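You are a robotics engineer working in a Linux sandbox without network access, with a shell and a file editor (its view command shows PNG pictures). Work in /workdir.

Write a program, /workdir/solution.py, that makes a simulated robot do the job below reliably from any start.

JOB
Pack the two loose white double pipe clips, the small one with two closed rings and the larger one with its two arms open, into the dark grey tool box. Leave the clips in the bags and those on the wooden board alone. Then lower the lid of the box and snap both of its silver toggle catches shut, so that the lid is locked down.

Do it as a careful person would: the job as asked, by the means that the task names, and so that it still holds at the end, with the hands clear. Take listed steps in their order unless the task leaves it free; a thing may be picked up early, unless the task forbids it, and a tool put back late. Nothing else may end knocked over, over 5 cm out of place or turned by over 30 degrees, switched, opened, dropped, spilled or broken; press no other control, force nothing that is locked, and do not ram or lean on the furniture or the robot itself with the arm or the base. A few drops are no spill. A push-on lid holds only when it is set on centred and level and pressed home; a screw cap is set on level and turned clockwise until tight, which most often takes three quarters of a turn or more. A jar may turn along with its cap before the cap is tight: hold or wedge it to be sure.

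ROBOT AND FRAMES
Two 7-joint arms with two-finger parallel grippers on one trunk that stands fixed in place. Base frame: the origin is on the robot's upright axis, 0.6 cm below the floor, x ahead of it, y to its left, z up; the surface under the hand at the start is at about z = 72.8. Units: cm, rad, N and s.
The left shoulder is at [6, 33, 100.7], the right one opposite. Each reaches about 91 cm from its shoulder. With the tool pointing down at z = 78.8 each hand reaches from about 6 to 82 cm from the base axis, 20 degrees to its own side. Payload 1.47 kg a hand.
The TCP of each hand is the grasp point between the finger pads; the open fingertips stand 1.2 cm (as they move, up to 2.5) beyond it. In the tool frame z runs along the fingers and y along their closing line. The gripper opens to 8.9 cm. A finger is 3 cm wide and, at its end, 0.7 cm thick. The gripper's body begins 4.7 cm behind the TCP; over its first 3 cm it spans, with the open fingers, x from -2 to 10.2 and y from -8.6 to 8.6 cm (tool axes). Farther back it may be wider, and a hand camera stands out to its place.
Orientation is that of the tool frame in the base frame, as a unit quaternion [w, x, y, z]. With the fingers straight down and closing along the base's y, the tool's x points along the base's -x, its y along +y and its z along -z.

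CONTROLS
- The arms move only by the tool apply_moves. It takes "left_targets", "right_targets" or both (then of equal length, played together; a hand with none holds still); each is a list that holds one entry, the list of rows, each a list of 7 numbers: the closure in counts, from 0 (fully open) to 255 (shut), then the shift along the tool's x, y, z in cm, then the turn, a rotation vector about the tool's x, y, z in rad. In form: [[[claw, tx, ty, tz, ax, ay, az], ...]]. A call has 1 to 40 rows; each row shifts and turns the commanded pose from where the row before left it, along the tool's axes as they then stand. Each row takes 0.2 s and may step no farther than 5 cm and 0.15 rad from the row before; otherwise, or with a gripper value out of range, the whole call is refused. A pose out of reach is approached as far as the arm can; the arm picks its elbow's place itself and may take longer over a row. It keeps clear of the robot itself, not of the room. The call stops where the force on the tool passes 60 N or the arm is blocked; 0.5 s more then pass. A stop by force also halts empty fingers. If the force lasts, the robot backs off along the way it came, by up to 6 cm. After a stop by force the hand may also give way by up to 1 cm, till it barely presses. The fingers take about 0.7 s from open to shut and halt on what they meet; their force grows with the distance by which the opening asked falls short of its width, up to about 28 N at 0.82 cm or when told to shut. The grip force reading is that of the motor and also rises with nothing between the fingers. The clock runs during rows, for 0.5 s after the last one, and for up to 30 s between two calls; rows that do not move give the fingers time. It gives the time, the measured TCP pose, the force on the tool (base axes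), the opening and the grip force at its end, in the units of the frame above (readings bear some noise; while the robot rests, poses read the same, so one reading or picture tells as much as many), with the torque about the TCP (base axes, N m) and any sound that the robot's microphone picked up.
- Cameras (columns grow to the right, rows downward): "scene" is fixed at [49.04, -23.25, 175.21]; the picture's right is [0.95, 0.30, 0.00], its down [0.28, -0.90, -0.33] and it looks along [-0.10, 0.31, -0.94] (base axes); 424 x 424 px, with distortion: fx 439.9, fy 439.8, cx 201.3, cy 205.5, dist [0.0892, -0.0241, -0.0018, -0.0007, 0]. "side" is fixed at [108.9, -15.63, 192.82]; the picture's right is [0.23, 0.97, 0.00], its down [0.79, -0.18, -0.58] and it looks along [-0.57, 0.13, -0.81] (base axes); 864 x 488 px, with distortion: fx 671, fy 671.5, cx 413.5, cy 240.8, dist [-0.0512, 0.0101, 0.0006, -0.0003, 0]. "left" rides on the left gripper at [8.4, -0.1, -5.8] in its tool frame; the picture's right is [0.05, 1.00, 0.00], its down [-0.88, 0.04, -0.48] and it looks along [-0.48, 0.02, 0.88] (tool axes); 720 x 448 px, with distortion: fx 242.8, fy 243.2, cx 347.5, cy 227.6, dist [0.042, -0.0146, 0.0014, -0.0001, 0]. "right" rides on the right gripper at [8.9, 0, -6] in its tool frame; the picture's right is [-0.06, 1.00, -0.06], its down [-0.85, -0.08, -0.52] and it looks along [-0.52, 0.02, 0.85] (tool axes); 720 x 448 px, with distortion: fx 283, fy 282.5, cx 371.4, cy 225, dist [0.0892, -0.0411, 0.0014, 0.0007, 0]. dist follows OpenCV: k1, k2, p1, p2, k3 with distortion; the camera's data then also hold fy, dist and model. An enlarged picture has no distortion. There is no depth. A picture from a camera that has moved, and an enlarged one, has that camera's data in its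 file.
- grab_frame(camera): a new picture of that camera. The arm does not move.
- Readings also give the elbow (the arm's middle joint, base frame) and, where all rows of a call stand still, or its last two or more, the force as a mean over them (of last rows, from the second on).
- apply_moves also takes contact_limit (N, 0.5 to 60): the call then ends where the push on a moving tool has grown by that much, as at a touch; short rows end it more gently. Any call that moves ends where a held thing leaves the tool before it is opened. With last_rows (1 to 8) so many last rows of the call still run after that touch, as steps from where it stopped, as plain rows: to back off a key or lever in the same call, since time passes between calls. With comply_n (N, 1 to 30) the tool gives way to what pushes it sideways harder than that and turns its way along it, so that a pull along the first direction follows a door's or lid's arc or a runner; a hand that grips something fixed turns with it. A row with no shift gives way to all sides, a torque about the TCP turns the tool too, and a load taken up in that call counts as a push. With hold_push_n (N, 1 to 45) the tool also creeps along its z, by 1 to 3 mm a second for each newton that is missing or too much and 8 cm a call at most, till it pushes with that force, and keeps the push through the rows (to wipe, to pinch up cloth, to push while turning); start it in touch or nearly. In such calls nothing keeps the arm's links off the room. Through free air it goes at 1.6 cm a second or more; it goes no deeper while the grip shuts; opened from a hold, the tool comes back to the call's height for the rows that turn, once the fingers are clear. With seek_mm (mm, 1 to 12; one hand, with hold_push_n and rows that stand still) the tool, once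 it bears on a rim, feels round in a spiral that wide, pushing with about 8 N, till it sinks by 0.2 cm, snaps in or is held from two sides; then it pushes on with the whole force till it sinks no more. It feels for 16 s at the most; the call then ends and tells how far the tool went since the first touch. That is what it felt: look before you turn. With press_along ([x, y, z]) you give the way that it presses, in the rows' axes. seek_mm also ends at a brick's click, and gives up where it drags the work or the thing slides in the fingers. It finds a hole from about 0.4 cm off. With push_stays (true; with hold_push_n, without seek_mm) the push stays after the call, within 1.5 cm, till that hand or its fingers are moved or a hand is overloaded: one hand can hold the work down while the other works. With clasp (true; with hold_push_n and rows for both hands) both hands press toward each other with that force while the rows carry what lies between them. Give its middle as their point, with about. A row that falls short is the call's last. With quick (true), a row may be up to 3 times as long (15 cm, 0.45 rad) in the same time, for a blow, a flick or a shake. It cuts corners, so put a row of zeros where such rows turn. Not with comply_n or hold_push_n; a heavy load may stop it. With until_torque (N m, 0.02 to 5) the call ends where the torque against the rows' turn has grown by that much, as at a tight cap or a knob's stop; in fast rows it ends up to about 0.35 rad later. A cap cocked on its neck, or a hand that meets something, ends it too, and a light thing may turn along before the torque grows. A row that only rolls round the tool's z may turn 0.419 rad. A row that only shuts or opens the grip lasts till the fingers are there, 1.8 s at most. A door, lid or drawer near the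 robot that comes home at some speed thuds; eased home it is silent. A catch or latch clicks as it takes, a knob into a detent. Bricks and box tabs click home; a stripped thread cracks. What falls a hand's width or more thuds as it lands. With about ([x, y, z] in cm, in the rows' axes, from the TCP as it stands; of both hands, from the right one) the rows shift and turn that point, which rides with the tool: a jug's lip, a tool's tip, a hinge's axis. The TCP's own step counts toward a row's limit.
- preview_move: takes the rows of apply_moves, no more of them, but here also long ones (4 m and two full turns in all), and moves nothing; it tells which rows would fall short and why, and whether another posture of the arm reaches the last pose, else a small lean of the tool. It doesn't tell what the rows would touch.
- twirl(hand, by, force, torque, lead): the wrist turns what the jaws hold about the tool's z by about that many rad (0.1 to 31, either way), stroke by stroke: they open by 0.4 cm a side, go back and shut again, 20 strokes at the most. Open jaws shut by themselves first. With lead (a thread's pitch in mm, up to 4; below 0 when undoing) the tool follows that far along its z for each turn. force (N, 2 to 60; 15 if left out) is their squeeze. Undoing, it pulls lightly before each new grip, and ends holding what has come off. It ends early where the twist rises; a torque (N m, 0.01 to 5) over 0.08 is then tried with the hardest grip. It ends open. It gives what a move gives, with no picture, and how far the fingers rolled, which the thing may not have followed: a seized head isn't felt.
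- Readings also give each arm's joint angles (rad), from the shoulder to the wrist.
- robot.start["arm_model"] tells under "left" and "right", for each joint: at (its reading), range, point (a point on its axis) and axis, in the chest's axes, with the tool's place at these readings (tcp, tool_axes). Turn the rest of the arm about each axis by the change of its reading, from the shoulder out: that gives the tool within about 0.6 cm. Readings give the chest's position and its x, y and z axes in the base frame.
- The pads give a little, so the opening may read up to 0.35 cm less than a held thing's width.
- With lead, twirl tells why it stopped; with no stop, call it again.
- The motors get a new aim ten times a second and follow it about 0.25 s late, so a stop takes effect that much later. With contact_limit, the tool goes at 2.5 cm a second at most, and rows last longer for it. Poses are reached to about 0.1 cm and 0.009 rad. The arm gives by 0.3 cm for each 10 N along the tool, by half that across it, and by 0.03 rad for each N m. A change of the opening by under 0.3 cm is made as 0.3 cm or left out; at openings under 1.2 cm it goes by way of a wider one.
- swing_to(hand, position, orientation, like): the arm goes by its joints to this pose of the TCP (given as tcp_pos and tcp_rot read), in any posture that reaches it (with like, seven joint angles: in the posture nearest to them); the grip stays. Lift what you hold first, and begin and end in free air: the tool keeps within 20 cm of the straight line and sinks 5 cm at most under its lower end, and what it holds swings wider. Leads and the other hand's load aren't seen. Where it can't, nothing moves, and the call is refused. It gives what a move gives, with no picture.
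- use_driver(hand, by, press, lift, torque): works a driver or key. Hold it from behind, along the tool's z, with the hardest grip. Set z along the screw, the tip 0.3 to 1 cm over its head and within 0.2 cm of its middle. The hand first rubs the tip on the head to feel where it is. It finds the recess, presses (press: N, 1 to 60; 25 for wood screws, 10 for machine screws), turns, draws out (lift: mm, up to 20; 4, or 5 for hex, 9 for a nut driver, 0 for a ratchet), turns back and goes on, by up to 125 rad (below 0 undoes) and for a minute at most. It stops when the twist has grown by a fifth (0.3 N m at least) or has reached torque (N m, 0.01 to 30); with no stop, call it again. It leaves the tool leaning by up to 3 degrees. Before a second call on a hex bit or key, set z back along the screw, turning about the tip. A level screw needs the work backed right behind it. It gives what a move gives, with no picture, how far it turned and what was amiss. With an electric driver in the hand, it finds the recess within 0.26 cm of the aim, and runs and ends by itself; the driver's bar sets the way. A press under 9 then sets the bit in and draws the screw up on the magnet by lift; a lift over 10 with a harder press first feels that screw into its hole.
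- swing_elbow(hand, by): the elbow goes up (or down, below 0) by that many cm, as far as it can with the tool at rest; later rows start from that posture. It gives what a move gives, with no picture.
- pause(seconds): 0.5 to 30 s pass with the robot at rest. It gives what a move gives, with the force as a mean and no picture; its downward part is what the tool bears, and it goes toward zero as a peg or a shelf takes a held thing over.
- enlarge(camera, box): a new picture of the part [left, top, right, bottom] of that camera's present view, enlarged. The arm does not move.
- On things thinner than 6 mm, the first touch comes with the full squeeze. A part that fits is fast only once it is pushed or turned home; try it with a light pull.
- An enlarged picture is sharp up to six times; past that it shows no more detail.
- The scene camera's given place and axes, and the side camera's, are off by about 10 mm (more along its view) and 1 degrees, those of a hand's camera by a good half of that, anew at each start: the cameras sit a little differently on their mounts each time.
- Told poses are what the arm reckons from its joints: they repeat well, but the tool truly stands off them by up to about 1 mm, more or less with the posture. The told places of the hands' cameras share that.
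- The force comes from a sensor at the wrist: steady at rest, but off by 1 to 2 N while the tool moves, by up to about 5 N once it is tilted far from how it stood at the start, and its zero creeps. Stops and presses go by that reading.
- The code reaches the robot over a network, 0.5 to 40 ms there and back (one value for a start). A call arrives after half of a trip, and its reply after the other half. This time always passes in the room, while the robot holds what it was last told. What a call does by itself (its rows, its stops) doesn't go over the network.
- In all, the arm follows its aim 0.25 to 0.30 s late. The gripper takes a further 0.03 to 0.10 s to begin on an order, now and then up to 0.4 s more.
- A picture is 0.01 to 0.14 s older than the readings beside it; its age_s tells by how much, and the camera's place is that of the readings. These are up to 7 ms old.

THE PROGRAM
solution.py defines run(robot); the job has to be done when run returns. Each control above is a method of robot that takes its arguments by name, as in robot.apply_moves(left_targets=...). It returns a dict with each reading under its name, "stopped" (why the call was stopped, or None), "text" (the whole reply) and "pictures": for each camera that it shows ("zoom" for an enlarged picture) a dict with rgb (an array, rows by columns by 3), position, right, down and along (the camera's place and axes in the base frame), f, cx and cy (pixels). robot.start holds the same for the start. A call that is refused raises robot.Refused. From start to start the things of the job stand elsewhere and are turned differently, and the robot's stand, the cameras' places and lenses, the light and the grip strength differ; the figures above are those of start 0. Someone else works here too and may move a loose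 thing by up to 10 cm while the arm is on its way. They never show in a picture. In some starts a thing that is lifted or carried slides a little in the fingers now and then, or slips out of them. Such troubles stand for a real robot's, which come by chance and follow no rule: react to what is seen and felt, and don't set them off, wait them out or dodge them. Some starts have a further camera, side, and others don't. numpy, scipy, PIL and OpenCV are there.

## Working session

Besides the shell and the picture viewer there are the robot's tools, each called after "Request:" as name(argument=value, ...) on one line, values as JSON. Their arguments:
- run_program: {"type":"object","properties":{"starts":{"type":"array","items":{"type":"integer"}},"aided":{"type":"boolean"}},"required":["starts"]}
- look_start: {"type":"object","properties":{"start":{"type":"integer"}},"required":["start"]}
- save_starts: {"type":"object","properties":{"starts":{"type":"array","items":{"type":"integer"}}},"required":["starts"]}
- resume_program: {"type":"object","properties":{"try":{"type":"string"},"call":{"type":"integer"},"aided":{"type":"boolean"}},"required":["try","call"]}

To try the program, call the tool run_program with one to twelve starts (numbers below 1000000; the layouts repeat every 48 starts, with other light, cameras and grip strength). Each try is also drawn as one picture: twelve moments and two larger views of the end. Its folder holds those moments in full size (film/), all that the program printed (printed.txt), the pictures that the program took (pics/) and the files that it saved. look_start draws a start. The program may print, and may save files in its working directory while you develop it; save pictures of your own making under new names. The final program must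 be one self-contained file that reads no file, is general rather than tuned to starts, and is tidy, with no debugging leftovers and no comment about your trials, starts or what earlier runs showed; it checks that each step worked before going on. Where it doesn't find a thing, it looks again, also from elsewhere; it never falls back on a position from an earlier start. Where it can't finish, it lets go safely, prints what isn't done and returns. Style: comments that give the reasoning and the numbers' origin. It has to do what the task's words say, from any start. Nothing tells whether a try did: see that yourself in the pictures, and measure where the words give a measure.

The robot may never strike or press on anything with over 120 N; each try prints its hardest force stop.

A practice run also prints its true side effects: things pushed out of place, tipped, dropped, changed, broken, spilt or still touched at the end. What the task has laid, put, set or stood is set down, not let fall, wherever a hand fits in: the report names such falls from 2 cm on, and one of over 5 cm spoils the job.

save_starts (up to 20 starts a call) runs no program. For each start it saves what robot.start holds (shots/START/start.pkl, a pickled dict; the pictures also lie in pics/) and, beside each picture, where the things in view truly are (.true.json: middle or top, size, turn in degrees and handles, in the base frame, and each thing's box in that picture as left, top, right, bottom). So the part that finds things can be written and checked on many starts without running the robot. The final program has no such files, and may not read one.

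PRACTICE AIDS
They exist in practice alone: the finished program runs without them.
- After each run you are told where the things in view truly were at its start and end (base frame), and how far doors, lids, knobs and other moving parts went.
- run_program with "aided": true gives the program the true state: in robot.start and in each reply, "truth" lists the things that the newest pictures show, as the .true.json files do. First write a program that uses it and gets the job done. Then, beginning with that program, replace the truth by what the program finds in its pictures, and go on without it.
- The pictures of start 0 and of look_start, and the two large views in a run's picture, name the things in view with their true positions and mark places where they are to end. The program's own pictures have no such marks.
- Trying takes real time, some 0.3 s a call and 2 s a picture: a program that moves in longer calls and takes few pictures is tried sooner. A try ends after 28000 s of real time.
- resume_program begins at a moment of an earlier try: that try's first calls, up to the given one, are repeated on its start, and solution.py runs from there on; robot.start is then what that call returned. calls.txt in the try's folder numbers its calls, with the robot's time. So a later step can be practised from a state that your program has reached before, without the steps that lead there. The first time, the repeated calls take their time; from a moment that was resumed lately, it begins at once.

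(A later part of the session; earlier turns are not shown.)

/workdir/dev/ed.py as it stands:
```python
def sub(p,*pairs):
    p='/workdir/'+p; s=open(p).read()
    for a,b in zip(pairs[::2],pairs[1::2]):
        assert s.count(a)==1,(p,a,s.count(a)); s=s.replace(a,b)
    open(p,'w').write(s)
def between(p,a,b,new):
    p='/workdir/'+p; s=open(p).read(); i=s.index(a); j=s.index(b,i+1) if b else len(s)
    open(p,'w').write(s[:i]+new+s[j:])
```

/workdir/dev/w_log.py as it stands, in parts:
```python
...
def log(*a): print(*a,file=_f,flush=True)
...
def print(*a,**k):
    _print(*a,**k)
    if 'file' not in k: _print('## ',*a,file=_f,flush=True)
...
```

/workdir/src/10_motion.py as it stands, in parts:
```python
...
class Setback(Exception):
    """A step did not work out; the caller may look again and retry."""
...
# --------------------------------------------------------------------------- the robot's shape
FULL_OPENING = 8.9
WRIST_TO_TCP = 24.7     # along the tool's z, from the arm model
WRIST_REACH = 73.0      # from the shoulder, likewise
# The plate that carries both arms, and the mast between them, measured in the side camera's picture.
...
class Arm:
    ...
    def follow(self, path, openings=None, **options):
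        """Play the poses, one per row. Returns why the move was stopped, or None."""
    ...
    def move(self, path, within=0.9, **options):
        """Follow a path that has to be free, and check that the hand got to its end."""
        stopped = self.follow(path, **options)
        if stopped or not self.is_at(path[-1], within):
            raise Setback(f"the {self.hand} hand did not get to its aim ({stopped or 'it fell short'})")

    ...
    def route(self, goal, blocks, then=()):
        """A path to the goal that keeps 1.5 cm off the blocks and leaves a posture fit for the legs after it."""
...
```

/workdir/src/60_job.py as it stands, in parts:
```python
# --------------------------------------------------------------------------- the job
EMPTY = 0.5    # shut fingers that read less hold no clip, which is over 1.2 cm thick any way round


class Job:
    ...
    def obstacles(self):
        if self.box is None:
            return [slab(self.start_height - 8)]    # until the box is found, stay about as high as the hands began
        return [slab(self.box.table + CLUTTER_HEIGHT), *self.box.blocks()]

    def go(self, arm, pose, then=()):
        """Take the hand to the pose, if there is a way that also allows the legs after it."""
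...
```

Request:
run_program(starts=[190001,190013,190020,190028,190037,190044], aided=true)

```text
start 190001: the program ran to its end; ended at 362 s after 220 calls; force stops 0; side effects: clip15 was dropped, not set down; small double pipe clip was let fall 15 cm into its place; picture: runs/043_start190001/film.png
truly, at the start (base frame, cm): small double pipe clip middle [64.8, -41.3, 74.1], turned -77.0 degrees; tool box top [62.1, 3.0, 73.8], turned -94.0 degrees; large double pipe clip middle [57.9, -26.3, 74.1], turned -102.0 degrees; tool box lid middle [79.0, 1.8, 94.9], turned to 105.0 degrees (shut 0.0, open 105.0); left tool box catch middle [49.8, 14.8, 82.9], turned to 80.0 degrees (shut 0.0, open 80.0); right tool box catch middle [48.3, -6.9, 82.9], turned to 80.0 degrees (shut 0.0, open 80.0)
truly, at the end (base frame, cm): small double pipe clip middle [61.8, -5.9, 74.5], turned -63.0 degrees; tool box top [62.1, 2.9, 73.8], turned -94.0 degrees; large double pipe clip middle [62.3, 5.4, 74.5], turned -94.0 degrees; tool box lid middle [61.7, 2.9, 89.5], turned to -0.0 degrees (shut 0.0, open 105.0); left tool box catch middle [52.0, 14.5, 85.6], turned to 0.0 degrees (shut 0.0, open 80.0); right tool box catch middle [50.5, -7.2, 85.6], turned to 0.0 degrees (shut 0.0, open 80.0)
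truly, parts that move: tool box lid turns from 0 (shut) to 105 (open) degrees: 105 at the start, -0 to 105 on the way, -0 at the end; left tool box catch turns from 0 (shut) to 80 (open) degrees: 80 at the start, 0 to 80 on the way, 0 at the end; right tool box catch turns from 0 (shut) to 80 (open) degrees: 80 at the start, 0 to 80 on the way, 0 at the end; small loose clip left lid turns from 0 (shut) to 150 (open) degrees: -0 at the start, -0 to -0 on the way, -0 at the end; small loose clip right lid turns from 0 (shut) to 150 (open) degrees: -0 at the start, -0 to -0 on the way, -0 at the end; small clip jaw turns from -5 (shut) to 20 (open) degrees: -5 at the start, -5 to -5 on the way, -5 at the end; large loose clip right lid turns from 0 (shut) to 150 (open) degrees: 70 at the start, 70 to 70 on the way, 70 at the end; large clip jaw turns from -5 (shut) to 20 (open) degrees: -5 at the start, -5 to -5 on the way, -5 at the end
Setback: the small clip is no longer where it was.
Setback: the clip did not come down where it should.
The small clip has slipped from the fingers.
Both clips are in the box, the lid is down and both catches have clicked shut.

start 190013: the program ran to its end; ended at 373 s after 229 calls; force stops 0; side effects: none; picture: runs/043_start190013/film.png
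truly, at the start (base frame, cm): small double pipe clip middle [54.3, -12.5, 82.1], turned 23.0 degrees; tool box top [52.9, 21.3, 81.8], turned -83.0 degrees; large double pipe clip middle [44.3, -30.4, 82.2], turned 30.0 degrees; tool box lid middle [72.2, 23.6, 106.2], turned to 105.0 degrees (shut 0.0, open 105.0); left tool box catch middle [36.5, 31.8, 92.5], turned to 80.0 degrees (shut 0.0, open 80.0); right tool box catch middle [39.5, 7.2, 92.5], turned to 80.0 degrees (shut 0.0, open 80.0)
truly, at the end (base frame, cm): small double pipe clip middle [52.3, 10.0, 82.6], turned 126.0 degrees; tool box top [53.3, 21.1, 81.8], turned -83.0 degrees; large double pipe clip middle [53.2, 21.3, 82.6], turned -82.0 degrees; tool box lid middle [52.8, 21.0, 100.3], turned to -0.0 degrees (shut 0.0, open 105.0); left tool box catch middle [39.3, 31.8, 95.7], turned to 0.0 degrees (shut 0.0, open 80.0); right tool box catch middle [42.5, 7.1, 95.7], turned to 0.0 degrees (shut 0.0, open 80.0)
truly, parts that move: tool box lid turns from 0 (shut) to 105 (open) degrees: 105 at the start, -0 to 105 on the way, -0 at the end; left tool box catch turns from 0 (shut) to 80 (open) degrees: 80 at the start, 0 to 80 on the way, 0 at the end; right tool box catch turns from 0 (shut) to 80 (open) degrees: 80 at the start, -0 to 80 on the way, 0 at the end; small loose clip left lid turns from 0 (shut) to 150 (open) degrees: -0 at the start, -0 to -0 on the way, -0 at the end; small loose clip right lid turns from 0 (shut) to 150 (open) degrees: -0 at the start, -0 to -0 on the way, -0 at the end; large loose clip right lid turns from 0 (shut) to 150 (open) degrees: 70 at the start, 67.6 to 70 on the way, 67.6 at the end; large clip jaw turns from -5 (shut) to 20 (open)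 degrees: -5 at the start, -5 to -5 on the way, -5 at the end; large clip jaw turns from -5 (shut) to 20 (open) degrees: -5 at the start, -5 to -5 on the way, -5 at the end
Setback: the large clip is no longer where it was.
Setback: the clip did not come down where it should.
The large clip has slipped from the fingers.
Both clips are in the box, the lid is down and both catches have clicked shut.

start 190020: the program ran to its end; ended at 315 s after 208 calls; force stops 0; side effects: clip22 was dropped, not set down; large double pipe clip was let fall 14 cm into its place; picture: runs/043_start190020/film.png
truly, at the start (base frame, cm): small double pipe clip middle [53.1, -30.7, 73.0], turned 1.0 degrees; tool box top [61.0, 14.1, 72.6], turned -84.0 degrees; large double pipe clip middle [57.8, -18.6, 73.0], turned 176.0 degrees; tool box lid middle [77.3, 15.8, 92.5], turned to 105.0 degrees (shut 0.0, open 105.0); left tool box catch middle [47.4, 23.4, 80.9], turned to 80.0 degrees (shut 0.0, open 80.0); right tool box catch middle [49.7, 2.2, 80.9], turned to 80.0 degrees (shut 0.0, open 80.0)
truly, at the end (base frame, cm): small double pipe clip middle [62.8, 5.3, 73.3], turned 67.0 degrees; tool box top [61.3, 14.3, 72.6], turned -84.0 degrees; large double pipe clip middle [63.9, 17.2, 73.4], turned -85.0 degrees; tool box lid middle [60.9, 14.2, 86.9], turned to -0.0 degrees (shut 0.0, open 105.0); left tool box catch middle [49.5, 23.6, 83.4], turned to 0.0 degrees (shut 0.0, open 80.0); right tool box catch middle [51.9, 2.5, 83.4], turned to 0.0 degrees (shut 0.0, open 80.0)
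truly, parts that move: tool box lid turns from 0 (shut) to 105 (open) degrees: 105 at the start, -0 to 105 on the way, -0 at the end; left tool box catch turns from 0 (shut) to 80 (open) degrees: 80 at the start, 0 to 80 on the way, 0 at the end; right tool box catch turns from 0 (shut) to 80 (open) degrees: 80 at the start, 0 to 80 on the way, 0 at the end; small loose clip left lid turns from 0 (shut) to 150 (open) degrees: -0 at the start, -0 to -0 on the way, -0 at the end; small loose clip right lid turns from 0 (shut) to 150 (open) degrees: -0 at the start, -0 to -0 on the way, -0 at the end; large loose clip right lid turns from 0 (shut) to 150 (open) degrees: 70 at the start, 70 to 70 on the way, 70 at the end; large clip jaw turns from -5 (shut) to 20 (open) degrees: -5 at the start, -5 to -5 on the way, -5 at the end; large clip jaw turns from -5 (shut) to 20 (open) degrees: -5 at the start, -5 to -5 on the way, -5 at the end
Setback: the small clip is no longer where it was.
Setback: the clip did not come down where it should.
The large clip has slipped from the fingers.
Setback: the large clip is out of reach.
Setback: the box may have been moved.
Both clips are in the box, the lid is down and both catches have clicked shut.

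start 190028: the program ran to its end; ended at 327 s after 192 calls; force stops 0; side effects: clip15 was dropped, not set down; small double pipe clip was let fall 17 cm into its place; picture: runs/043_start190028/film.png
truly, at the start (base frame, cm): small double pipe clip middle [38.5, -36.5, 74.1], turned 89.0 degrees; tool box top [53.6, 0.3, 73.9], turned -87.0 degrees; large double pipe clip middle [39.4, -24.5, 74.2], turned -36.0 degrees; tool box lid middle [70.6, 1.0, 95.5], turned to 105.0 degrees (shut 0.0, open 105.0); left tool box catch middle [40.1, 10.4, 83.6], turned to 80.0 degrees (shut 0.0, open 80.0); right tool box catch middle [41.1, -11.0, 83.6], turned to 80.0 degrees (shut 0.0, open 80.0)
truly, at the end (base frame, cm): small double pipe clip middle [48.3, -13.6, 74.5], turned 127.0 degrees; tool box top [53.6, 0.3, 73.9], turned -87.0 degrees; large double pipe clip middle [53.8, -1.7, 74.6], turned 93.0 degrees; tool box lid middle [53.1, 0.3, 90.6], turned to -0.0 degrees (shut 0.0, open 105.0); left tool box catch middle [42.3, 10.5, 86.5], turned to 0.0 degrees (shut 0.0, open 80.0); right tool box catch middle [43.4, -10.9, 86.5], turned to 0.0 degrees (shut 0.0, open 80.0)
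truly, parts that move: tool box lid turns from 0 (shut) to 105 (open) degrees: 105 at the start, -0 to 105 on the way, -0 at the end; left tool box catch turns from 0 (shut) to 80 (open) degrees: 80 at the start, 0 to 80 on the way, 0 at the end; right tool box catch turns from 0 (shut) to 80 (open) degrees: 80 at the start, 0 to 80 on the way, 0 at the end; small clip jaw turns from -5 (shut) to 20 (open) degrees: -5 at the start, -5 to -5 on the way, -5 at the end; small loose clip right lid turns from 0 (shut) to 150 (open) degrees: -0 at the start, -0 to -0 on the way, -0 at the end; small loose clip left lid turns from 0 (shut) to 150 (open) degrees: -0 at the start, -0 to -0 on the way, -0 at the end; small clip jaw turns from -5 (shut) to 20 (open) degrees: -5 at the start, -5 to -5 on the way, -5 at the end; large clip jaw turns from -5 (shut) to 20 (open) degrees: -5 at the start, -5 to -5 on the way, -5 at the end
Setback: the clip did not come down where it should.
The small clip has slipped from the fingers.
Setback: the small clip is out of reach.
Setback: the large clip is no longer where it was.
Both clips are in the box, the lid is down and both catches have clicked shut.

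start 190037: the program ran to its end; ended at 736 s after 520 calls; force stops 0; side effects: clip22 on the floor; clip22 was dropped, not set down; picture: runs/043_start190037/film.png
truly, at the start (base frame, cm): small double pipe clip middle [60.2, -30.3, 71.8], turned -173.0 degrees; tool box top [51.8, 18.4, 71.6], turned -93.0 degrees; large double pipe clip middle [51.6, -30.3, 71.9], turned 106.0 degrees; tool box lid middle [67.9, 17.7, 92.1], turned to 105.0 degrees (shut 0.0, open 105.0); left tool box catch middle [40.0, 29.0, 80.9], turned to 80.0 degrees (shut 0.0, open 80.0); right tool box catch middle [39.1, 8.9, 80.9], turned to 80.0 degrees (shut 0.0, open 80.0)
truly, at the end (base frame, cm): small double pipe clip middle [49.6, 8.3, 72.2], turned -122.0 degrees; tool box top [51.8, 18.4, 71.6], turned -93.0 degrees; large double pipe clip middle [45.6, -14.3, 0.3], turned 69.0 degrees; tool box lid middle [67.9, 17.7, 92.1], turned to 105.0 degrees (shut 0.0, open 105.0); left tool box catch middle [40.0, 29.1, 80.9], turned to 80.0 degrees (shut 0.0, open 80.0); right tool box catch middle [39.1, 8.9, 80.9], turned to 80.0 degrees (shut 0.0, open 80.0)
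truly, parts that move: tool box lid turns from 0 (shut) to 105 (open) degrees: 105 at the start, 105 to 105 on the way, 105 at the end; left tool box catch turns from 0 (shut) to 80 (open) degrees: 80 at the start, 80 to 80 on the way, 80 at the end; right tool box catch turns from 0 (shut) to 80 (open) degrees: 80 at the start, 80 to 80 on the way, 80 at the end; large loose clip left lid turns from 0 (shut) to 150 (open) degrees: 97 at the start, 97 to 97 on the way, 97 at the end; large loose clip right lid turns from 0 (shut) to 150 (open) degrees: 70 at the start, 70 to 70 on the way, 70 at the end; large clip jaw turns from -5 (shut) to 20 (open) degrees: -5 at the start, -5 to -5 on the way, -5 at the end; large clip jaw turns from -5 (shut) to 20 (open) degrees: -5 at the start, -5 to -5 on the way, -5 at the end; large clip jaw turns from -5 (shut) to 20 (open) degrees: -5 at the start, -5 to -5 on the way, -5 at the end
Setback: the large clip is no longer where it was.
Setback: the clip did not come down where it should.
The large clip has slipped from the fingers.
Setback: the large clip was not found.
Setback: the large clip is no longer where it was.
Setback: the large clip was not found.
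Setback: the large clip was not found.
Setback: the large clip was not found.
Not done: pack the large clip; lower the lid; snap the first catch shut; snap the second catch shut; take the hands away.

start 190044: the program ran to its end; ended at 366 s after 230 calls; force stops 0; side effects: none; picture: runs/043_start190044/film.png
truly, at the start (base frame, cm): small double pipe clip middle [43.1, -30.7, 81.8], turned -103.0 degrees; tool box top [58.2, 12.1, 81.5], turned -93.0 degrees; large double pipe clip middle [42.3, -19.0, 81.9], turned 143.0 degrees; tool box lid middle [77.5, 11.2, 104.7], turned to 105.0 degrees (shut 0.0, open 105.0); left tool box catch middle [43.8, 25.4, 90.9], turned to 80.0 degrees (shut 0.0, open 80.0); right tool box catch middle [42.7, 0.0, 90.9], turned to 80.0 degrees (shut 0.0, open 80.0)
truly, at the end (base frame, cm): small double pipe clip middle [55.5, 1.0, 82.3], turned 117.0 degrees; tool box top [58.3, 12.0, 81.5], turned -92.0 degrees; large double pipe clip middle [55.4, 12.1, 82.3], turned -32.0 degrees; tool box lid middle [57.8, 12.0, 97.8], turned to -0.0 degrees (shut 0.0, open 105.0); left tool box catch middle [46.0, 25.1, 93.8], turned to 0.0 degrees (shut 0.0, open 80.0); right tool box catch middle [45.2, -0.3, 93.8], turned to 0.0 degrees (shut 0.0, open 80.0)
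truly, parts that move: tool box lid turns from 0 (shut) to 105 (open) degrees: 105 at the start, -0 to 105 on the way, -0 at the end; left tool box catch turns from 0 (shut) to 80 (open) degrees: 80 at the start, -0 to 80 on the way, 0 at the end; right tool box catch turns from 0 (shut) to 80 (open) degrees: 80 at the start, -0 to 80 on the way, 0 at the end; small clip jaw turns from -5 (shut) to 20 (open) degrees: -5 at the start, -5 to -5 on the way, -5 at the end; small loose clip right lid turns from 0 (shut) to 150 (open) degrees: -0 at the start, -0 to -0 on the way, -0 at the end; small clip jaw turns from -5 (shut) to 20 (open) degrees: -5 at the start, -5 to -5 on the way, -5 at the end; small loose clip left lid turns from 0 (shut) to 150 (open) degrees: -0 at the start, -0 to -0 on the way, -0 at the end; large loose clip left lid turns from 0 (shut) to 150 (open) degrees: 97 at the start, 96.8 to 97 on the way, 96.8 at the end
Setback: the small clip is no longer where it was.
Setback: the large clip is not seen in the box.
Both clips are in the box, the lid is down and both catches have clicked shut.
```

```bash
cd /workdir && grep "FAULT\|##\|match_clips\|approach_clip w\|thud" runs/043_start190037/log.txt | cut -c1-190 | sed -n 8,70p; echo ======; grep -A200 "FAULTS" runs/043_start190044/log.txt | grep -v "park\|aim\|picture" | cut -c1-200 | sed -n '1p;40,85p'
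```

```text
   > approach_clip w 2.79 cost 0.64 z [-0.15 -0.04 -0.99] x [-0.26  0.97  0.  ] (0.5s)
   > match_clips large flat [ 51.65 -30.35  71.22] yaw 100 len 6.2 score 0.76 (0.4s)
##  Setback: the large clip is no longer where it was.
   > match_clips large flat [ 51.4  -30.31  71.22] yaw 105 len 6.5 score 0.93 (1.5s)
   > approach_clip w 2.79 cost 0.00 z [ 0.  0. -1.] x [-0.26  0.97  0.  ] (0.6s)
   > match_clips large flat [ 51.54 -30.29  71.22] yaw 105 len 6.5 score 0.90 (0.4s)
73 t111 carry_to_box/drop/grip R 1 [ 43.52 -23.31 129.51] F [0.2 0.1 0. ] op 4.51  HEARD:thud  L=13.0,-24.9,38.1,-5.0,56
74 t112 carry_to_box/drop/grip R 1 [ 43.52 -23.31 129.51] F [ 0.   0.  -0.1] op 0.0  HEARD:thud, thud  L=46.7,-14.6,1.6,66.0,39
FAULT dropped
##  Setback: the clip did not come down where it should.
##  The large clip has slipped from the fingers.
   > match_clips large flat [ 45.88 -54.39  71.22] yaw -115 len 6.8 score 0.59 (1.3s)
   > match_clips large flipped [50.05  2.63 71.22] yaw -10 len 7.4 score 0.49 (1.3s)
   > match_clips large flat [ 77.67 -40.    71.22] yaw 30 len 5.9 score 0.50 (1.3s)
   > match_clips large flipped [99.29 42.66 71.22] yaw 95 len 5.9 score 0.49 (1.4s)
##  Setback: the large clip was not found.
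   > match_clips large flipped [40.54 12.09 71.22] yaw 90 len 5.9 score 0.54 (1.3s)
   > match_clips large upright [ 44.2  -29.4   71.22] yaw 95 len 5.9 score 0.57 (1.0s)
   > match_clips large upright [ 43.94 -30.58  71.22] yaw 95 len 5.9 score 0.53 (1.0s)
   > approach_clip w 1.35 cost 0.00 z [ 0.  0. -1.] x [-0.09  1.    0.  ] (0.5s)
   > match_clips large upright [ 42.16 -33.22  71.22] yaw -170 len 7.7 score 0.36 (0.2s)
##  Setback: the large clip is no longer where it was.
   > match_clips large flat [ 46.   -54.76  71.22] yaw -115 len 7.1 score 0.59 (1.3s)
   > match_clips large flat [73.6  -0.04 71.22] yaw 85 len 7.7 score 0.57 (1.3s)
   > match_clips large flipped [ 77.51 -40.26  71.22] yaw 35 len 5.9 score 0.53 (1.4s)
   > match_clips large flipped [ 87.15 -14.78  71.22] yaw -25 len 6.2 score 0.51 (1.3s)
   > match_clips large flipped [46.97  2.88 71.22] yaw -5 len 7.7 score 0.50 (1.3s)
   > match_clips large flat [ 77.75 -39.96  71.22] yaw 30 len 5.9 score 0.50 (1.4s)
   > match_clips large flat [ 77.25 -40.38  71.22] yaw 35 len 6.8 score 0.53 (1.3s)
   > match_clips large flipped [79.43 48.24 71.22] yaw 175 len 7.1 score 0.49 (1.3s)
   > match_clips large flat [84.4  73.1  71.22] yaw 95 len 7.4 score 0.61 (1.4s)
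##  Setback: the large clip was not found.
   > match_clips large flat [ 46.03 -54.81  71.22] yaw -115 len 7.1 score 0.59 (1.3s)
   > match_clips large flipped [  7.85 -42.29  71.22] yaw -135 len 5.9 score 0.47 (1.4s)
   > match_clips large flat [ 77.11 -16.89  71.22] yaw -100 len 5.9 score 0.49 (1.4s)
   > match_clips large flat [ 75.61 -42.54  71.22] yaw 20 len 6.2 score 0.50 (1.3s)
   > match_clips large flipped [ 77.45 -40.24  71.22] yaw 35 len 5.9 score 0.53 (1.4s)
   > match_clips large flipped [ 87.12 -14.76  71.22] yaw -25 len 6.2 score 0.51 (1.4s)
   > match_clips large flat [69.17  7.76 71.64] yaw 65 len 7.4 score 0.63 (1.4s)
   > match_clips large flipped [47.23  2.85 71.22] yaw -5 len 7.7 score 0.50 (1.5s)
   > match_clips large flat [29.33 48.16 71.22] yaw -5 len 5.9 score 0.44 (1.4s)
   > match_clips large flat [31.6   2.   71.22] yaw 100 len 5.9 score 0.48 (1.4s)
   > match_clips large flat [ 77.72 -39.9   71.22] yaw 30 len 5.9 score 0.50 (1.4s)
   > match_clips large flat [ 77.46 -40.34  71.22] yaw 35 len 6.5 score 0.53 (1.4s)
   > match_clips large flipped [ 63.45 -97.49  71.22] yaw -125 len 6.8 score 0.50 (1.4s)
   > match_clips large flat [ 38.43 -43.54  71.22] yaw 25 len 6.2 score 0.43 (1.5s)
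   > match_clips large flat [40.72  9.75 71.22] yaw 85 len 5.9 score 0.53 (1.4s)
   > match_clips large flat [74.12 67.03 71.22] yaw 95 len 5.9 score 0.63 (1.4s)
   > match_clips large flipped [73.44 76.23 71.22] yaw 95 len 5.9 score 0.62 (1.4s)
   > match_clips large flipped [99.29 43.66 71.22] yaw 95 len 5.9 score 0.51 (1.4s)
   > match_clips large flipped [41.1  28.5  71.22] yaw -25 len 5.9 score 0.46 (1.4s)
##  Setback: the large clip was not found.
   > match_clips large flat [ 46.02 -54.73  71.22] yaw -115 len 7.1 score 0.59 (1.4s)
   > match_clips large flipped [ 53.73 -58.44  71.22] yaw 15 len 6.2 score 0.53 (1.4s)
   > match_clips large flat [ 75.52 -42.54  71.22] yaw 20 len 6.2 score 0.51 (1.4s)
   > match_clips large flipped [ 81.54 -71.11  71.22] yaw 65 len 6.8 score 0.52 (1.4s)
   > match_clips large flat [  9.79 -39.33  71.22] yaw -125 len 5.9 score 0.40 (1.5s)
   > match_clips large flipped [ 77.45 -40.3   71.22] yaw 35 len 5.9 score 0.53 (1.5s)
   > match_clips large flipped [ 87.12 -14.86  71.22] yaw -25 len 6.2 score 0.52 (1.5s)
   > match_clips large flat [64.52 -6.21 71.22] yaw 115 len 5.9 score 0.48 (1.5s)
   > match_clips large flat [69.18  7.91 71.64] yaw 65 len 7.4 score 0.63 (1.5s)
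   > match_clips large flipped [50.11  2.46 71.22] yaw -5 len 7.4 score 0.50 (1.5s)
   > match_clips large flat [ 77.3  -16.86  71.22] yaw -105 len 5.9 score 0.53 (1.4s)
======
FAULTS {'slip': np.str_('large'), 'when': np.str_('lift'), 'clip': np.str_('small'), 'box': np.str_('carry')}
66 t115 pack/lay_down/grip R 1 [ 56.02  -1.21 100.74] F [-0.1  0.2 -0.4] op 8.89    
   > match_clips small flat [55.04  0.89 81.56] yaw 115 len 7.0 score 0.89 (0.5s)
   > match_clips large flat [ 42.33 -19.14  81.14] yaw 145 len 7.4 score 0.85 (1.3s)
74 t129 pack/pick/approach_clip R 18 [ 42.36 -19.18  99.86] F [0.1 0.  0. ] op 8.89    
   > approach_clip w 3.19 cost 0.00 z [ 0.  0. -1.] x [-0.82  0.57  0.  ] (0.5s)
75 t130 pack/pick R 2 [ 42.26 -19.14  92.39] F [0.  0.  0.1] op 8.89    
   > match_clips large flat [ 42.33 -19.22  81.14] yaw 145 len 7.7 score 0.88 (0.4s)
77 t131 pack/pick/grip R 1 [ 42.29 -19.16  92.41] F [ 0.1  0.1 -0.2] op 4.97    
78 t132 pack/pick/feel R 2 [ 42.39 -19.13  89.93] F [-0.2  0.2  0.2] op 4.97    
79 t138 pack/pick/feel R 40 [ 42.41 -19.07  83.39] F [-0.4  0.7  0.4] op 4.97 STOP:the force on the tool changed by   
   > feel 0.0 (0.0s)
80 t138 pack/pick R 1 [ 42.22 -19.22  83.83] F [-0.1  0.5 -0.3] op 4.97    
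81 t139 pack/pick/grip R 1 [ 42.3  -19.16  83.83] F [0.  0.2 0. ] op 3.17    L=42.3,-19.1,81.9,144.0,0
82 t141 pack/pick R 7 [ 42.27 -19.19  99.83] F [-0.2 -0.1 -0.2] op 3.17    L=42.3,-19.1,97.9,144.0,0
83 t142 carry/drop/grip R 1 [ 42.28 -19.16  99.87] F [-0.3  0.2 -0.2] op 4.97  HEARD:thud  L=40.9,-20.1,82.2,166.0,3
84 t143 carry/drop/grip R 1 [ 42.28 -19.17  99.86] F [-0.4  0.2 -0.1] op 0.0    L=40.9,-20.2,81.9,167.0,0
FAULT dropped
86 t150 pack/carry/carry_to_box R 25 [ 55.57  12.27 100.77] F [-0.1 -0.1 -0.3] op 0.0    
   > refit_box [ 58.24  12.03 357.38  45.52  12.51 112.68] z81.14 sup 0.71 (0.1s)
93 t155 box_has_stayed/inspect_box/grip R 1 [ 42.91  -8.79 125.36] F [-1.8 -0.3 -0.2] op 8.89    
   > refit_box [ 58.37  12.14 357.59  45.53  12.52 104.2 ] z81.14 sup 0.88 (0.1s)
97 t158 pack/carry/carry_to_box R 10 [ 55.51  12.22 100.7 ] F [-0.3  0.1 -0.1] op 8.89    
   > refit_box [ 58.38  11.99 357.79  45.53  12.53 103.44] z81.14 sup 0.84 (0.1s)
100 t160 pack/lay_down/feel R 4 [55.47 12.2  90.82] F [-0.5  0.2 -0.1] op 8.89    
101 t168 pack/lay_down/feel R 40 [55.55 12.22 82.72] F [-0.3  0.2  0.5] op 8.89 STOP:the force on the tool changed by   
   > feel -1.52 (0.0s)
102 t169 pack/lay_down R 1 [55.56 12.21 82.8 ] F [-0.3  0.  -0.1] op 8.89    
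103 t171 pack/lay_down/grip R 1 [55.72 12.32 83.85] F [-0.4 -0.5  1.1] op 4.57 STOP:the held thing left the tool; th   
104 t173 pack/lay_down R 7 [ 55.52  12.27 100.6 ] F [ 0.5  0.8 -0.2] op 4.57    
105 t174 pack/lay_down/grip R 1 [ 55.48  12.23 100.64] F [ 0.   0.  -0.4] op 8.86    
   > match_clips large upright [61.25  6.86 81.56] yaw 65 len 5.9 score 0.42 (0.8s)
##  Setback: the large clip is not seen in the box.
   > match_clips large flipped [88.09 -1.19 81.14] yaw 110 len 7.1 score 0.61 (1.4s)
   > match_clips large flat [ 40.85 -20.3   81.14] yaw 165 len 7.7 score 0.79 (1.4s)
122 t200 pack/pick/approach_clip R 19 [ 40.83 -20.33  99.92] F [-0.1  0.2 -0.1] op 8.86    
   > approach_clip w 3.33 cost 0.00 z [ 0.  0. -1.] x [-0.97  0.26  0.  ] (0.6s)
123 t201 pack/pick R 2 [ 40.88 -20.25  92.31] F [ 0.   0.1 -0.4] op 8.86    
   > match_clips large flat [ 41.07 -20.42  81.14] yaw 165 len 7.7 score 0.83 (0.5s)
125 t202 pack/pick/grip R 1 [ 40.87 -20.25  92.39] F [-0.2  0.1 -0.2] op 5.15    
126 t203 pack/pick/feel R 2 [ 40.89 -20.29  89.88] F [0.3 0.3 0.4] op 5.15    
127 t208 pack/pick/feel R 40 [ 40.92 -20.24  83.35] F [-0.3  0.1  0.4] op 5.15 STOP:the force on the tool changed by   
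   > feel -0.01 (0.0s)
128 t209 pack/pick R 1 [ 40.78 -20.35  83.77] F [-0.2  0.6 -0.4] op 5.15    
129 t210 pack/pick/grip R 1 [ 40.81 -20.33  83.77] F [0.1 0.1 0. ] op 3.17    L=40.8,-20.2,81.9,165.0,0
130 t212 pack/pick R 7 [ 40.81 -20.34  99.97] F [-0.5  0.6 -0.4] op 3.17    L=40.9,-20.2,98.1,166.0,0
132 t219 pack/carry/carry_to_box R 28 [ 55.66  12.28 100.63] F [0.  0.2 0. ] op 3.17    L=55.5,12.3,98.8,-32.0,1
```

```bash
cd /workdir && for s in 190001 190020 190028; do echo == $s; grep "FAULT\|##\|match_clips\|approach_clip w\|thud\|/grip.*[SL]=" runs/043_start$s/log.txt | cut -c1-200 | head -24; done
```

```text
== 190001
FAULTS {'slip': np.str_('small'), 'when': np.str_('above'), 'clip': np.str_('small'), 'box': np.str_('carry')}
   > match_clips small flat [ 65.09 -41.27  73.18] yaw -75 len 5.8 score 0.88 (0.7s)
FAULT clip
   > approach_clip w 5.87 cost 1.00 z [ 0.  0. -1.] x [0.97 0.26 0.  ] (0.6s)
   > match_clips small flat [ 64.97 -41.31  73.18] yaw -75 len 5.8 score 0.88 (0.3s)
##  Setback: the small clip is no longer where it was.
   > match_clips small flat [ 65.12 -41.22  73.18] yaw -75 len 5.8 score 0.86 (0.7s)
   > approach_clip w 2.47 cost 0.20 z [-0.03  0.13 -0.99] x [ 0.26 -0.96 -0.13] (0.6s)
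   > match_clips small flat [ 65.05 -41.07  73.18] yaw -75 len 6.0 score 0.85 (0.2s)
44 t60 pack/pick/grip R 1 [ 64.67 -39.88  76.38] F [-0.1  0.4  2.3] op 2.64    S=64.7,-41.4,74.1,-75.0,0
50 t75 carry/drop/grip R 1 [61.98 -7.31 92.75] F [0.1 0.4 0.2] op 4.24  HEARD:thud  S=63.4,-9.4,74.5,-116.0,180
FAULT dropped
##  Setback: the clip did not come down where it should.
##  The small clip has slipped from the fingers.
   > match_clips small flat [63.3  -9.1  73.88] yaw 60 len 5.8 score 0.88 (0.7s)
   > approach_clip w 2.47 cost 0.20 z [-0.06 -0.11 -0.99] x [ 0.5   0.86 -0.13] (0.6s)
   > match_clips small flat [63.34 -9.07 73.88] yaw 60 len 5.8 score 0.87 (0.3s)
74 t114 pack/pick/grip R 1 [ 62.47 -10.32  76.74] F [-0.2  0.1  0.6] op 2.64    S=63.5,-9.2,74.5,-120.0,180
FAULT box
93 t156 pack/lay_down/grip R 1 [62.04 -7.3  76.82] F [-0.1  0.4  0.1] op 3.84    S=61.7,-5.8,74.5,-63.0,180
   > match_clips small flat [61.46 -5.88 73.88] yaw 115 len 5.8 score 0.88 (0.5s)
   > match_clips large flat [ 57.94 -26.31  73.46] yaw -100 len 6.2 score 0.93 (1.3s)
   > approach_clip w 2.65 cost 0.00 z [ 0.  0. -1.] x [-0.17 -0.98  0.  ] (0.6s)
   > match_clips large flat [ 57.9  -26.29  73.46] yaw -100 len 6.5 score 0.85 (0.4s)
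== 190020
FAULTS {'slip': np.str_('large'), 'when': np.str_('above'), 'clip': np.str_('small'), 'box': np.str_('lid')}
   > match_clips small flat [ 53.15 -30.3   72.37] yaw 0 len 6.0 score 0.89 (0.7s)
FAULT clip
   > approach_clip w 2.60 cost 0.00 z [ 0.  0. -1.] x [1. 0. 0.] (0.5s)
   > match_clips small flat [ 53.18 -30.2   72.37] yaw 0 len 6.3 score 0.82 (0.2s)
##  Setback: the small clip is no longer where it was.
   > match_clips small flat [ 53.17 -30.32  72.37] yaw 0 len 6.0 score 0.89 (0.7s)
   > approach_clip w 2.60 cost 0.00 z [ 0.  0. -1.] x [1. 0. 0.] (0.4s)
   > match_clips small flat [ 53.19 -30.24  72.37] yaw 0 len 6.3 score 0.86 (0.2s)
54 t77 pack/lay_down/grip R 1 [61.39  3.57 75.5 ] F [ 0.3 -0.2  0.3] op 4.05    S=62.5,5.2,73.3,66.0,0
   > match_clips small flat [62.26  5.33 72.7 ] yaw 65 len 6.0 score 0.90 (0.6s)
   > match_clips large flat [ 57.78 -18.75  72.28] yaw 175 len 6.5 score 0.95 (1.5s)
   > approach_clip w 2.79 cost 0.00 z [ 0.  0. -1.] x [-1.    0.09  0.  ] (0.5s)
   > match_clips large flat [ 57.9  -18.61  72.28] yaw 175 len 6.5 score 0.91 (0.5s)
70 t105 pack/pick/grip R 1 [ 57.7  -18.78  75.06] F [ 0.4 -0.6  0.5] op 2.75    L=57.7,-18.7,73.0,175.0,0
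76 t116 carry/drop/grip R 1 [60.62 15.9  90.97] F [0.4 0.1 0.4] op 4.56  HEARD:thud  L=63.7,17.1,73.4,-85.0,0
FAULT dropped
##  Setback: the clip did not come down where it should.
##  The large clip has slipped from the fingers.
   > match_clips large flat [63.96 16.97 72.7 ] yaw -85 len 6.5 score 0.96 (1.5s)
##  Setback: the large clip is out of reach.
   > match_clips large flat [63.91 16.99 72.7 ] yaw -85 len 6.5 score 0.96 (1.5s)
FAULT box
##  Setback: the box may have been moved.
== 190028
FAULTS {'slip': np.str_('small'), 'when': np.str_('above'), 'clip': np.str_('large'), 'box': np.str_('carry')}
   > match_clips small flat [ 38.11 -36.59  73.53] yaw 90 len 6.0 score 0.84 (0.7s)
   > approach_clip w 2.60 cost 0.00 z [ 0.  0. -1.] x [0. 1. 0.] (0.9s)
   > match_clips small flat [ 38.13 -36.56  73.53] yaw 90 len 6.0 score 0.84 (0.2s)
29 t49 pack/pick/grip R 1 [ 38.11 -38.42  76.14] F [ 0.2  0.4 -0.2] op 2.64    S=38.5,-36.5,74.1,90.0,0
35 t60 carry/drop/grip R 1 [ 53.05 -10.32  93.21] F [-0.1  0.6  0. ] op 4.39  HEARD:thud  S=48.2,-13.7,74.5,126.0,180
FAULT dropped
##  Setback: the clip did not come down where it should.
##  The small clip has slipped from the fingers.
   > match_clips small flat [ 48.45 -13.58  73.87] yaw -55 len 5.8 score 0.83 (0.8s)
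##  Setback: the small clip is out of reach.
   > match_clips small flat [ 48.44 -13.6   73.87] yaw -55 len 5.8 score 0.84 (0.7s)
   > match_clips large flat [ 39.34 -24.47  73.45] yaw -35 len 6.2 score 0.93 (1.4s)
FAULT clip
   > approach_clip w 2.65 cost 0.84 z [-0.02  0.2  -0.98] x [ 0.82 -0.55 -0.13] (0.8s)
   > match_clips large flat [ 38.31 -25.91  73.45] yaw 140 len 6.8 score 0.55 (0.4s)
##  Setback: the large clip is no longer where it was.
   > match_clips large flat [ 39.27 -24.43  73.45] yaw -35 len 6.2 score 0.94 (1.3s)
   > approach_clip w 2.65 cost 0.20 z [ 0.11 -0.07 -0.99] x [-0.81  0.57 -0.13] (0.7s)
   > match_clips large flat [ 39.47 -24.63  73.45] yaw -35 len 6.2 score 0.90 (0.4s)
85 t140 pack/pick/grip R 1 [ 38.98 -24.22  76.35] F [-0.6  0.2  0.5] op 2.64    L=39.4,-24.5,74.2,-35.0,0
FAULT box
104 t185 pack/lay_down/grip R 1 [53.81 -2.41 76.82] F [-0.5  0.1  0.4] op 4.03    L=53.9,-1.7,74.6,93.0,0
   > match_clips large flat [53.69 -1.67 73.87] yaw 95 len 6.2 score 0.86 (0.8s)
```

```bash
cd /workdir && python3 - <<'E'
import glob,re,collections
rows=[];insp=0;n=0;why=[]
for p in sorted(glob.glob('runs/04[0-2]*/log.txt')+glob.glob('runs/039*/log.txt')):
    s=int(p.split('start')[1].split('/')[0]); L=open(p).read().splitlines(); n+=1
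    for i,l in enumerate(L):
        m=re.search(r'pack/carry_to_box [LR] (\d+)',l)
        if m: rows.append((int(m[1]),s%48,s))
        if 'carry_to_box/box_has_stayed/picture right' in l and 'inspect_box' in L[i+2]:
            insp+=1; nxt=[x for x in L[i+2:] if 'refit_box' in x][0]; print(s%48,L[i+1][14:75],'->',nxt[14:75])
print(n,insp); print(sorted(rows,reverse=True)[:30]); print(sorted(r[0] for r in rows))
E
sed -n 1,60p dev/fake.py | cut -c1-220; cat dev/e_plan.py | cut -c1-240
```

```text
12  [ 58.24  11.93 357.03  45.48  12.5  113.52] z81.08 sup 0.79  ->  [ 58.24  12.2  357.51  45.49  12.5  104.36] z81.08 sup 0.85 
30  [ 59.32   8.6   -0.58  46.24  14.41 109.06] z81.73 sup 0.72  ->  [ 59.51   8.67   0.45  46.26  14.42 104.56] z81.73 sup 0.81 
47  [ 60.62  14.44  -0.7   45.05  12.86 102.  ] z82.65 sup 0.76  ->  [ 60.64  14.51  -0.11  45.04  12.84 104.09] z82.65 sup 0.86 
46  [ 60.53   7.07   8.74  38.39  12.61 101.88] z74.63 sup 0.60  ->  [ 60.52   6.61   8.4   38.39  12.6  104.68] z74.63 sup 0.71 
48 4
[(40, 42, 170634), (38, 15, 122655), (33, 20, 131540), (33, 10, 182026), (33, 10, 180010), (33, 10, 113770), (32, 45, 175965), (32, 31, 151087), (32, 25, 140425), (32, 12, 117324), (32, 10, 181018), (31, 44, 174188), (31, 32, 152864), (29, 33, 154641), (29, 23, 180023), (28, 38, 163526), (28, 28, 145756), (28, 18, 127986), (27, 23, 181031), (27, 23, 136871), (26, 45, 175965), (25, 17, 126209), (25, 12, 117324), (25, 2, 181010), (24, 43, 172411), (24, 33, 154641), (24, 2, 180002), (23, 32, 152864), (23, 23, 180023), (22, 30, 149310)]
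[3, 6, 7, 7, 8, 8, 8, 8, 9, 9, 9, 9, 9, 9, 9, 9, 9, 9, 9, 10, 10, 10, 10, 10, 10, 10, 10, 10, 10, 10, 10, 11, 11, 11, 11, 11, 11, 11, 12, 13, 13, 13, 13, 14, 14, 14, 15, 15, 15, 16, 16, 16, 17, 17, 17, 17, 17, 17, 18, 19, 20, 20, 20, 20, 21, 21, 21, 21, 21, 21, 21, 22, 23, 23, 24, 24, 24, 25, 25, 25, 26, 27, 27, 28, 28, 28, 29, 29, 31, 31, 32, 32, 32, 32, 32, 33, 33, 33, 33, 38, 40]
"""Kinematic stand-in for the robot, to try the planner offline."""
import pickle,numpy as np,json,glob
from scipy.spatial.transform import Rotation as Rot
class Fake:
    class Refused(Exception): pass
    def __init__(s,S,n):
        s.S=S; s.start=pickle.load(open(f'/workdir/shots/{n}/start.pkl','rb'))
        T={}
        for f in glob.glob(f'/workdir/shots/{n}/pics/*.true.json'):
            for t in json.load(open(f))['things']: T[t['name']]=t
        s.start['truth']=list(T.values())
        s.ch={h:S.Chain(s.start,h) for h in ('left','right')}; s.q={h:c.zero.copy() for h,c in s.ch.items()}
        s.cmd={h:c.forward(s.q[h])[0] for h,c in s.ch.items()}; s.op={h:8.9 for h in s.ch}; s.t=0; s.calls=0; s.width=0
    def rd(s):
        r=dict(stopped=None,text='',time=round(s.t,1)); s.calls+=1
        for h,c in s.ch.items():
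            p,R=c.forward(s.q[h])[0]
            r.update({h+'_tcp_pos':p,h+'_tcp_rot':Rot.from_matrix(R).as_quat(scalar_first=True),h+'_joint angles':s.q[h],h+'_opening':s.op[h],h+'_force':[0,0,40]})
        return r
    def apply_moves(s,left_targets=None,right_targets=None,**kw):
        for h,t in (('left',left_targets),('right',right_targets)):
            if not t: continue
            assert 1<=len(t[0])<=40
            for row in t[0]:
                k=3 if kw.get('quick') else 1; assert np.linalg.norm(row[1:4])<=5*k and np.linalg.norm(row[4:])<=.15*k,row
                p,R=s.cmd[h]; s.cmd[h]=(p+R@row[1:4],R@s.S.turn(row[4:])); q=s.ch[h].track(s.q[h],s.cmd[h]); assert q is not None
                s.q[h]=q; s.op[h]=8.9*(1-row[0]/255); s.t+=.2
        s.t+=.5
        return s.rd()
    def preview_move(s,**kw):
        assert 1<=len(list(kw.values())[0][0])<=40
        return dict(text='ok')
    def swing_elbow(s,hand,by):
        s.q[hand]=s.ch[hand].elbow_up(s.cmd[hand]); return s.rd()
    def swing_to(s,hand,position,orientation,like):
        s.q[hand]=np.array(like); return s.rd()
    def enlarge(s,camera,box): return dict(pictures=dict(zoom=None))
"""Planner only: perception and touch are stubbed by the truth."""
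import sys,time,os; os.environ['OMP_NUM_THREADS']='1'; os.environ['OPENBLAS_NUM_THREADS']='1'; sys.path.insert(0,'/workdir/dev')
import numpy as np, build; S=build.module(); from fake import Fake; from ov import truebox; from summ import truth
np.set_printoptions(precision=2,suppress=True,linewidth=200)
class Any(float):
    def __sub__(s,o): return 0.
_grip=S.Arm.grip
def grip(a,o): _grip(a,max(o,getattr(a,'w',0))); return Any()
S.Arm.grip=grip
def feel(a,pose,*k): a.move(S.line(a.pose,pose)); return 0.
S.Arm.feel=feel
for nm in ('lid_clamp','lid_pinch'):
    def mk(f,nm):
        def g(b,*a): h=f(b,*a); h.tag=nm[4:]+str(tuple(round(float(x),2) for x in a)).replace(' ',''); return h
        return g
    setattr(S,nm,mk(getattr(S,nm),nm))
def one(s,seed=None):
    r=Fake(S,s); tb=truebox(s); T=truth(s); rng=np.random.default_rng(seed); out=[]; d=np.zeros(3)
    if seed is not None: d[:2]=rng.uniform(-4,4,2); tb[:2]+=d[:2]; tb[3]+=rng.uniform(-.2,.2)+(np.pi if '-r' in sys.argv else 0)
    class J(S.Job):
        def picture(j,*a): return None
        def survey(j):
            j.aim(j.right,[np.r_[45,-38,j.start_height+8]],np.r_[55,-18,j.start_height-45]); j.aim(j.left,[np.r_[52,12,j.start_height+8]],np.r_[54,8,j.start_height-45])
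            j.box=S.Box([*tb[[0,1,3,4,5]],S.LID_OPEN],tb[2]); j.table_felt=True
        def find_clip(j,k,*a):
            t=T[k+' double pipe clip']; p=np.r_[t['centre'][:2],tb[2]]+d
            while S.gap_to_blocks(np.array([[*p+S.UP,0]]),[j.box.body_block()])<4.5: p[1]-=.2
            j.c=S.Clip(k,'flat',p,np.radians(t['yaw']) if seed is None else rng.uniform(0,6.3),t['size'][0],1,1); j.look_down(p,28,11); S.match_clips=lambda v,k,c,*a:[S.Clip(k,'flat',c,S.bearing(j.c.along),6,1,1)]; return j.c,None
        def approach_clip(j,*a):
            arm,g=super().approach_clip(*a); arm.w=g.width; out.append(f'{arm.hand[0]}{g.cost:.1f}'); return arm,g
        def pack(j,k):
            if '-k' in sys.argv: return
            super().pack(k); j.left.w=j.right.w=0
            if len(j.packed)==2: out.append('d%.0f'%np.linalg.norm(np.subtract(*j.packed.values())))
        def go(j,arm,pose,then=()):
            ok=super().go(arm,pose,then); h=sys._getframe(1).f_locals.get('hold')
            if ok and h: out.append(arm.hand[0]+'-'+h.tag)
            return ok
        def approach_catch(j,side,*a):
            r=arm,leg,p=super().approach_catch(side,*a); z=leg.path[-1][1][:,2]@j.box.axes; h=(S.backed(p,-2.5)[0]-j.box.foot)@j.box.axes/j.box.length; out.append(f'{arm.hand[0]}({z[1]:.1f},{z[0]:.1f})h{abs(h[0]):.2f},{h[1]:.1f},{np.arccos(
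        def attempt(j,n,step,*a):
            try: step(*a)
            except S.Setback as e:
                out.append('!!'+str(e)); j.left.w=j.right.w=0; j.left.grasp=j.right.grasp=None; j.on_lid={}
                if 'lid' in step.__name__: j.box=j.box.with_lid(0)
            return True
    S.refit_box=lambda b,v,search:(b,1.); S.free_ground=lambda v,c:(lambda p:np.full(len(p),9.))
    rd=r.rd; r.rd=lambda:dict(rd(),heard='click')
    t=time.time(); J0=S.Job; S.Job=J; S.print=lambda *a:None
    try: S.run(r)
    finally: S.Job=J0
    return f'{s} {tb[:2].round()} {np.degrees(tb[3]):.0f} '+' '.join(out)+f' T{r.t:.0f} cpu{time.time()-t:.0f}'
def job(a): return one(*a)
if __name__=='__main__':
    from multiprocessing import Pool
    L=[int(x) for x in sys.argv[1:] if x.isdigit()] or list(range(36))+[1000]
    seed=next((int(x[2:]) for x in sys.argv if x.startswith('-s')),None)
    with Pool(2) as p:
        for o in p.imap(job,[(s,None if seed is None else seed*2000+s) for s in L]):
            if '-q' not in sys.argv or '!!' in o: print(o,flush=True)
```

```bash
cd /workdir && python3 - <<'E'
import sys; sys.path.insert(0,'dev')
from ed import sub
sub('src/10_motion.py',
'''        """Follow a path that has to be free, and check that the hand got to its end."""
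        stopped = self.follow(path, **options)
''',
'''        """Follow a path that has to be free, and check that the hand got to its end with what it holds."""
        stopped = self.follow(path, **options)
        if self.grasp and self.opening < EMPTY:
            raise Setback(f"the {self.hand} hand is empty")
''',
'''FULL_OPENING = 8.9
''','''FULL_OPENING = 8.9
EMPTY = 0.5             # shut fingers that read less hold no clip, which is over 1.2 cm thick any way round
''')
sub('src/60_job.py',
'''EMPTY = 0.5    # shut fingers that read less hold no clip, which is over 1.2 cm thick any way round

''','')
s=open('dev/e_plan.py').read()
if 'CARRY' not in s:
    s=s.replace("        def go(j,arm,pose,then=()):\n","        def go(j,arm,pose,then=()):\n            if arm.grasp and '-c' in sys.argv:\n                path=arm.route(pose,j.obstacles(),then)\n                if path: out.append('CARRY%d/%.0f'%(len(path),max(p[2] for p,_ in path)-j.box.table))\n")
    open('dev/e_plan.py','w').write(s)
E
sed -n 1,8p src/60_job.py; ls shots | wc -l; time python3 dev/e_plan.py $(seq 0 47) -c -s1 > /tmp/c1.txt; grep -o "CARRY[0-9/]*" /tmp/c1.txt | sed 's/CARRY//' | sort -t/ -k2 -n | tr '\n' ' '; grep '!!' /tmp/c1.txt
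```

```text
# --------------------------------------------------------------------------- the job

class Job:
    def __init__(self, robot):
        self.robot = robot
        readings = dict(robot.start)
99
10/18 11/18 12/18 13/18 18/18 26/18 39/18 8/18 11/19 11/19 11/19 11/19 12/19 13/19 13/19 13/19 13/19 13/19 13/19 14/19 14/19 15/19 19/19 19/19 20/19 27/19 27/19 28/19 29/19 32/19 33/19 7/19 8/19 8/19 8/19 9/19 9/19 9/19 10/20 10/20 11/20 11/20 11/20 14/20 15/20 15/20 17/20 18/20 19/20 29/20 33/20 5/20 8/20 8/20 8/20 8/20 8/20 8/20 8/20 9/20 9/20 10/21 14/21 14/21 14/21 15/21 15/21 15/21 18/21 19/21 23/21 29/21 30/21 7/21 7/21 8/21 8/21 9/21 12/22 14/22 15/22 7/22 10/23 13/23 9/23 10/24 22/24 13/27 17/27 18/27 21/27 12/29 35/36 35/52 39/62 19 [46. 27.] 6 r0.0 CARRY11/18 r0.0 CARRY18/18 d10 r-clamp(-1.0,0.0,-1.0) r(0.6,0.0)h0.28,0.1,0.0 !!a catch is out of reach T111 cpu5
39 [50.  4.] -151 !!the small clip is out of reach r1.5 CARRY10/23 l-pinch(-1.0,0.6,1.0,1.15) r-clamp(1.0,-0.25,-1.0) l(0.4,0.0)h0.28,0.1,0.0 l(0.5,-0.7)h0.28,0.1,0.0 T143 cpu300
real	7m50.239s
user	11m51.933s
sys	0m0.948s
```

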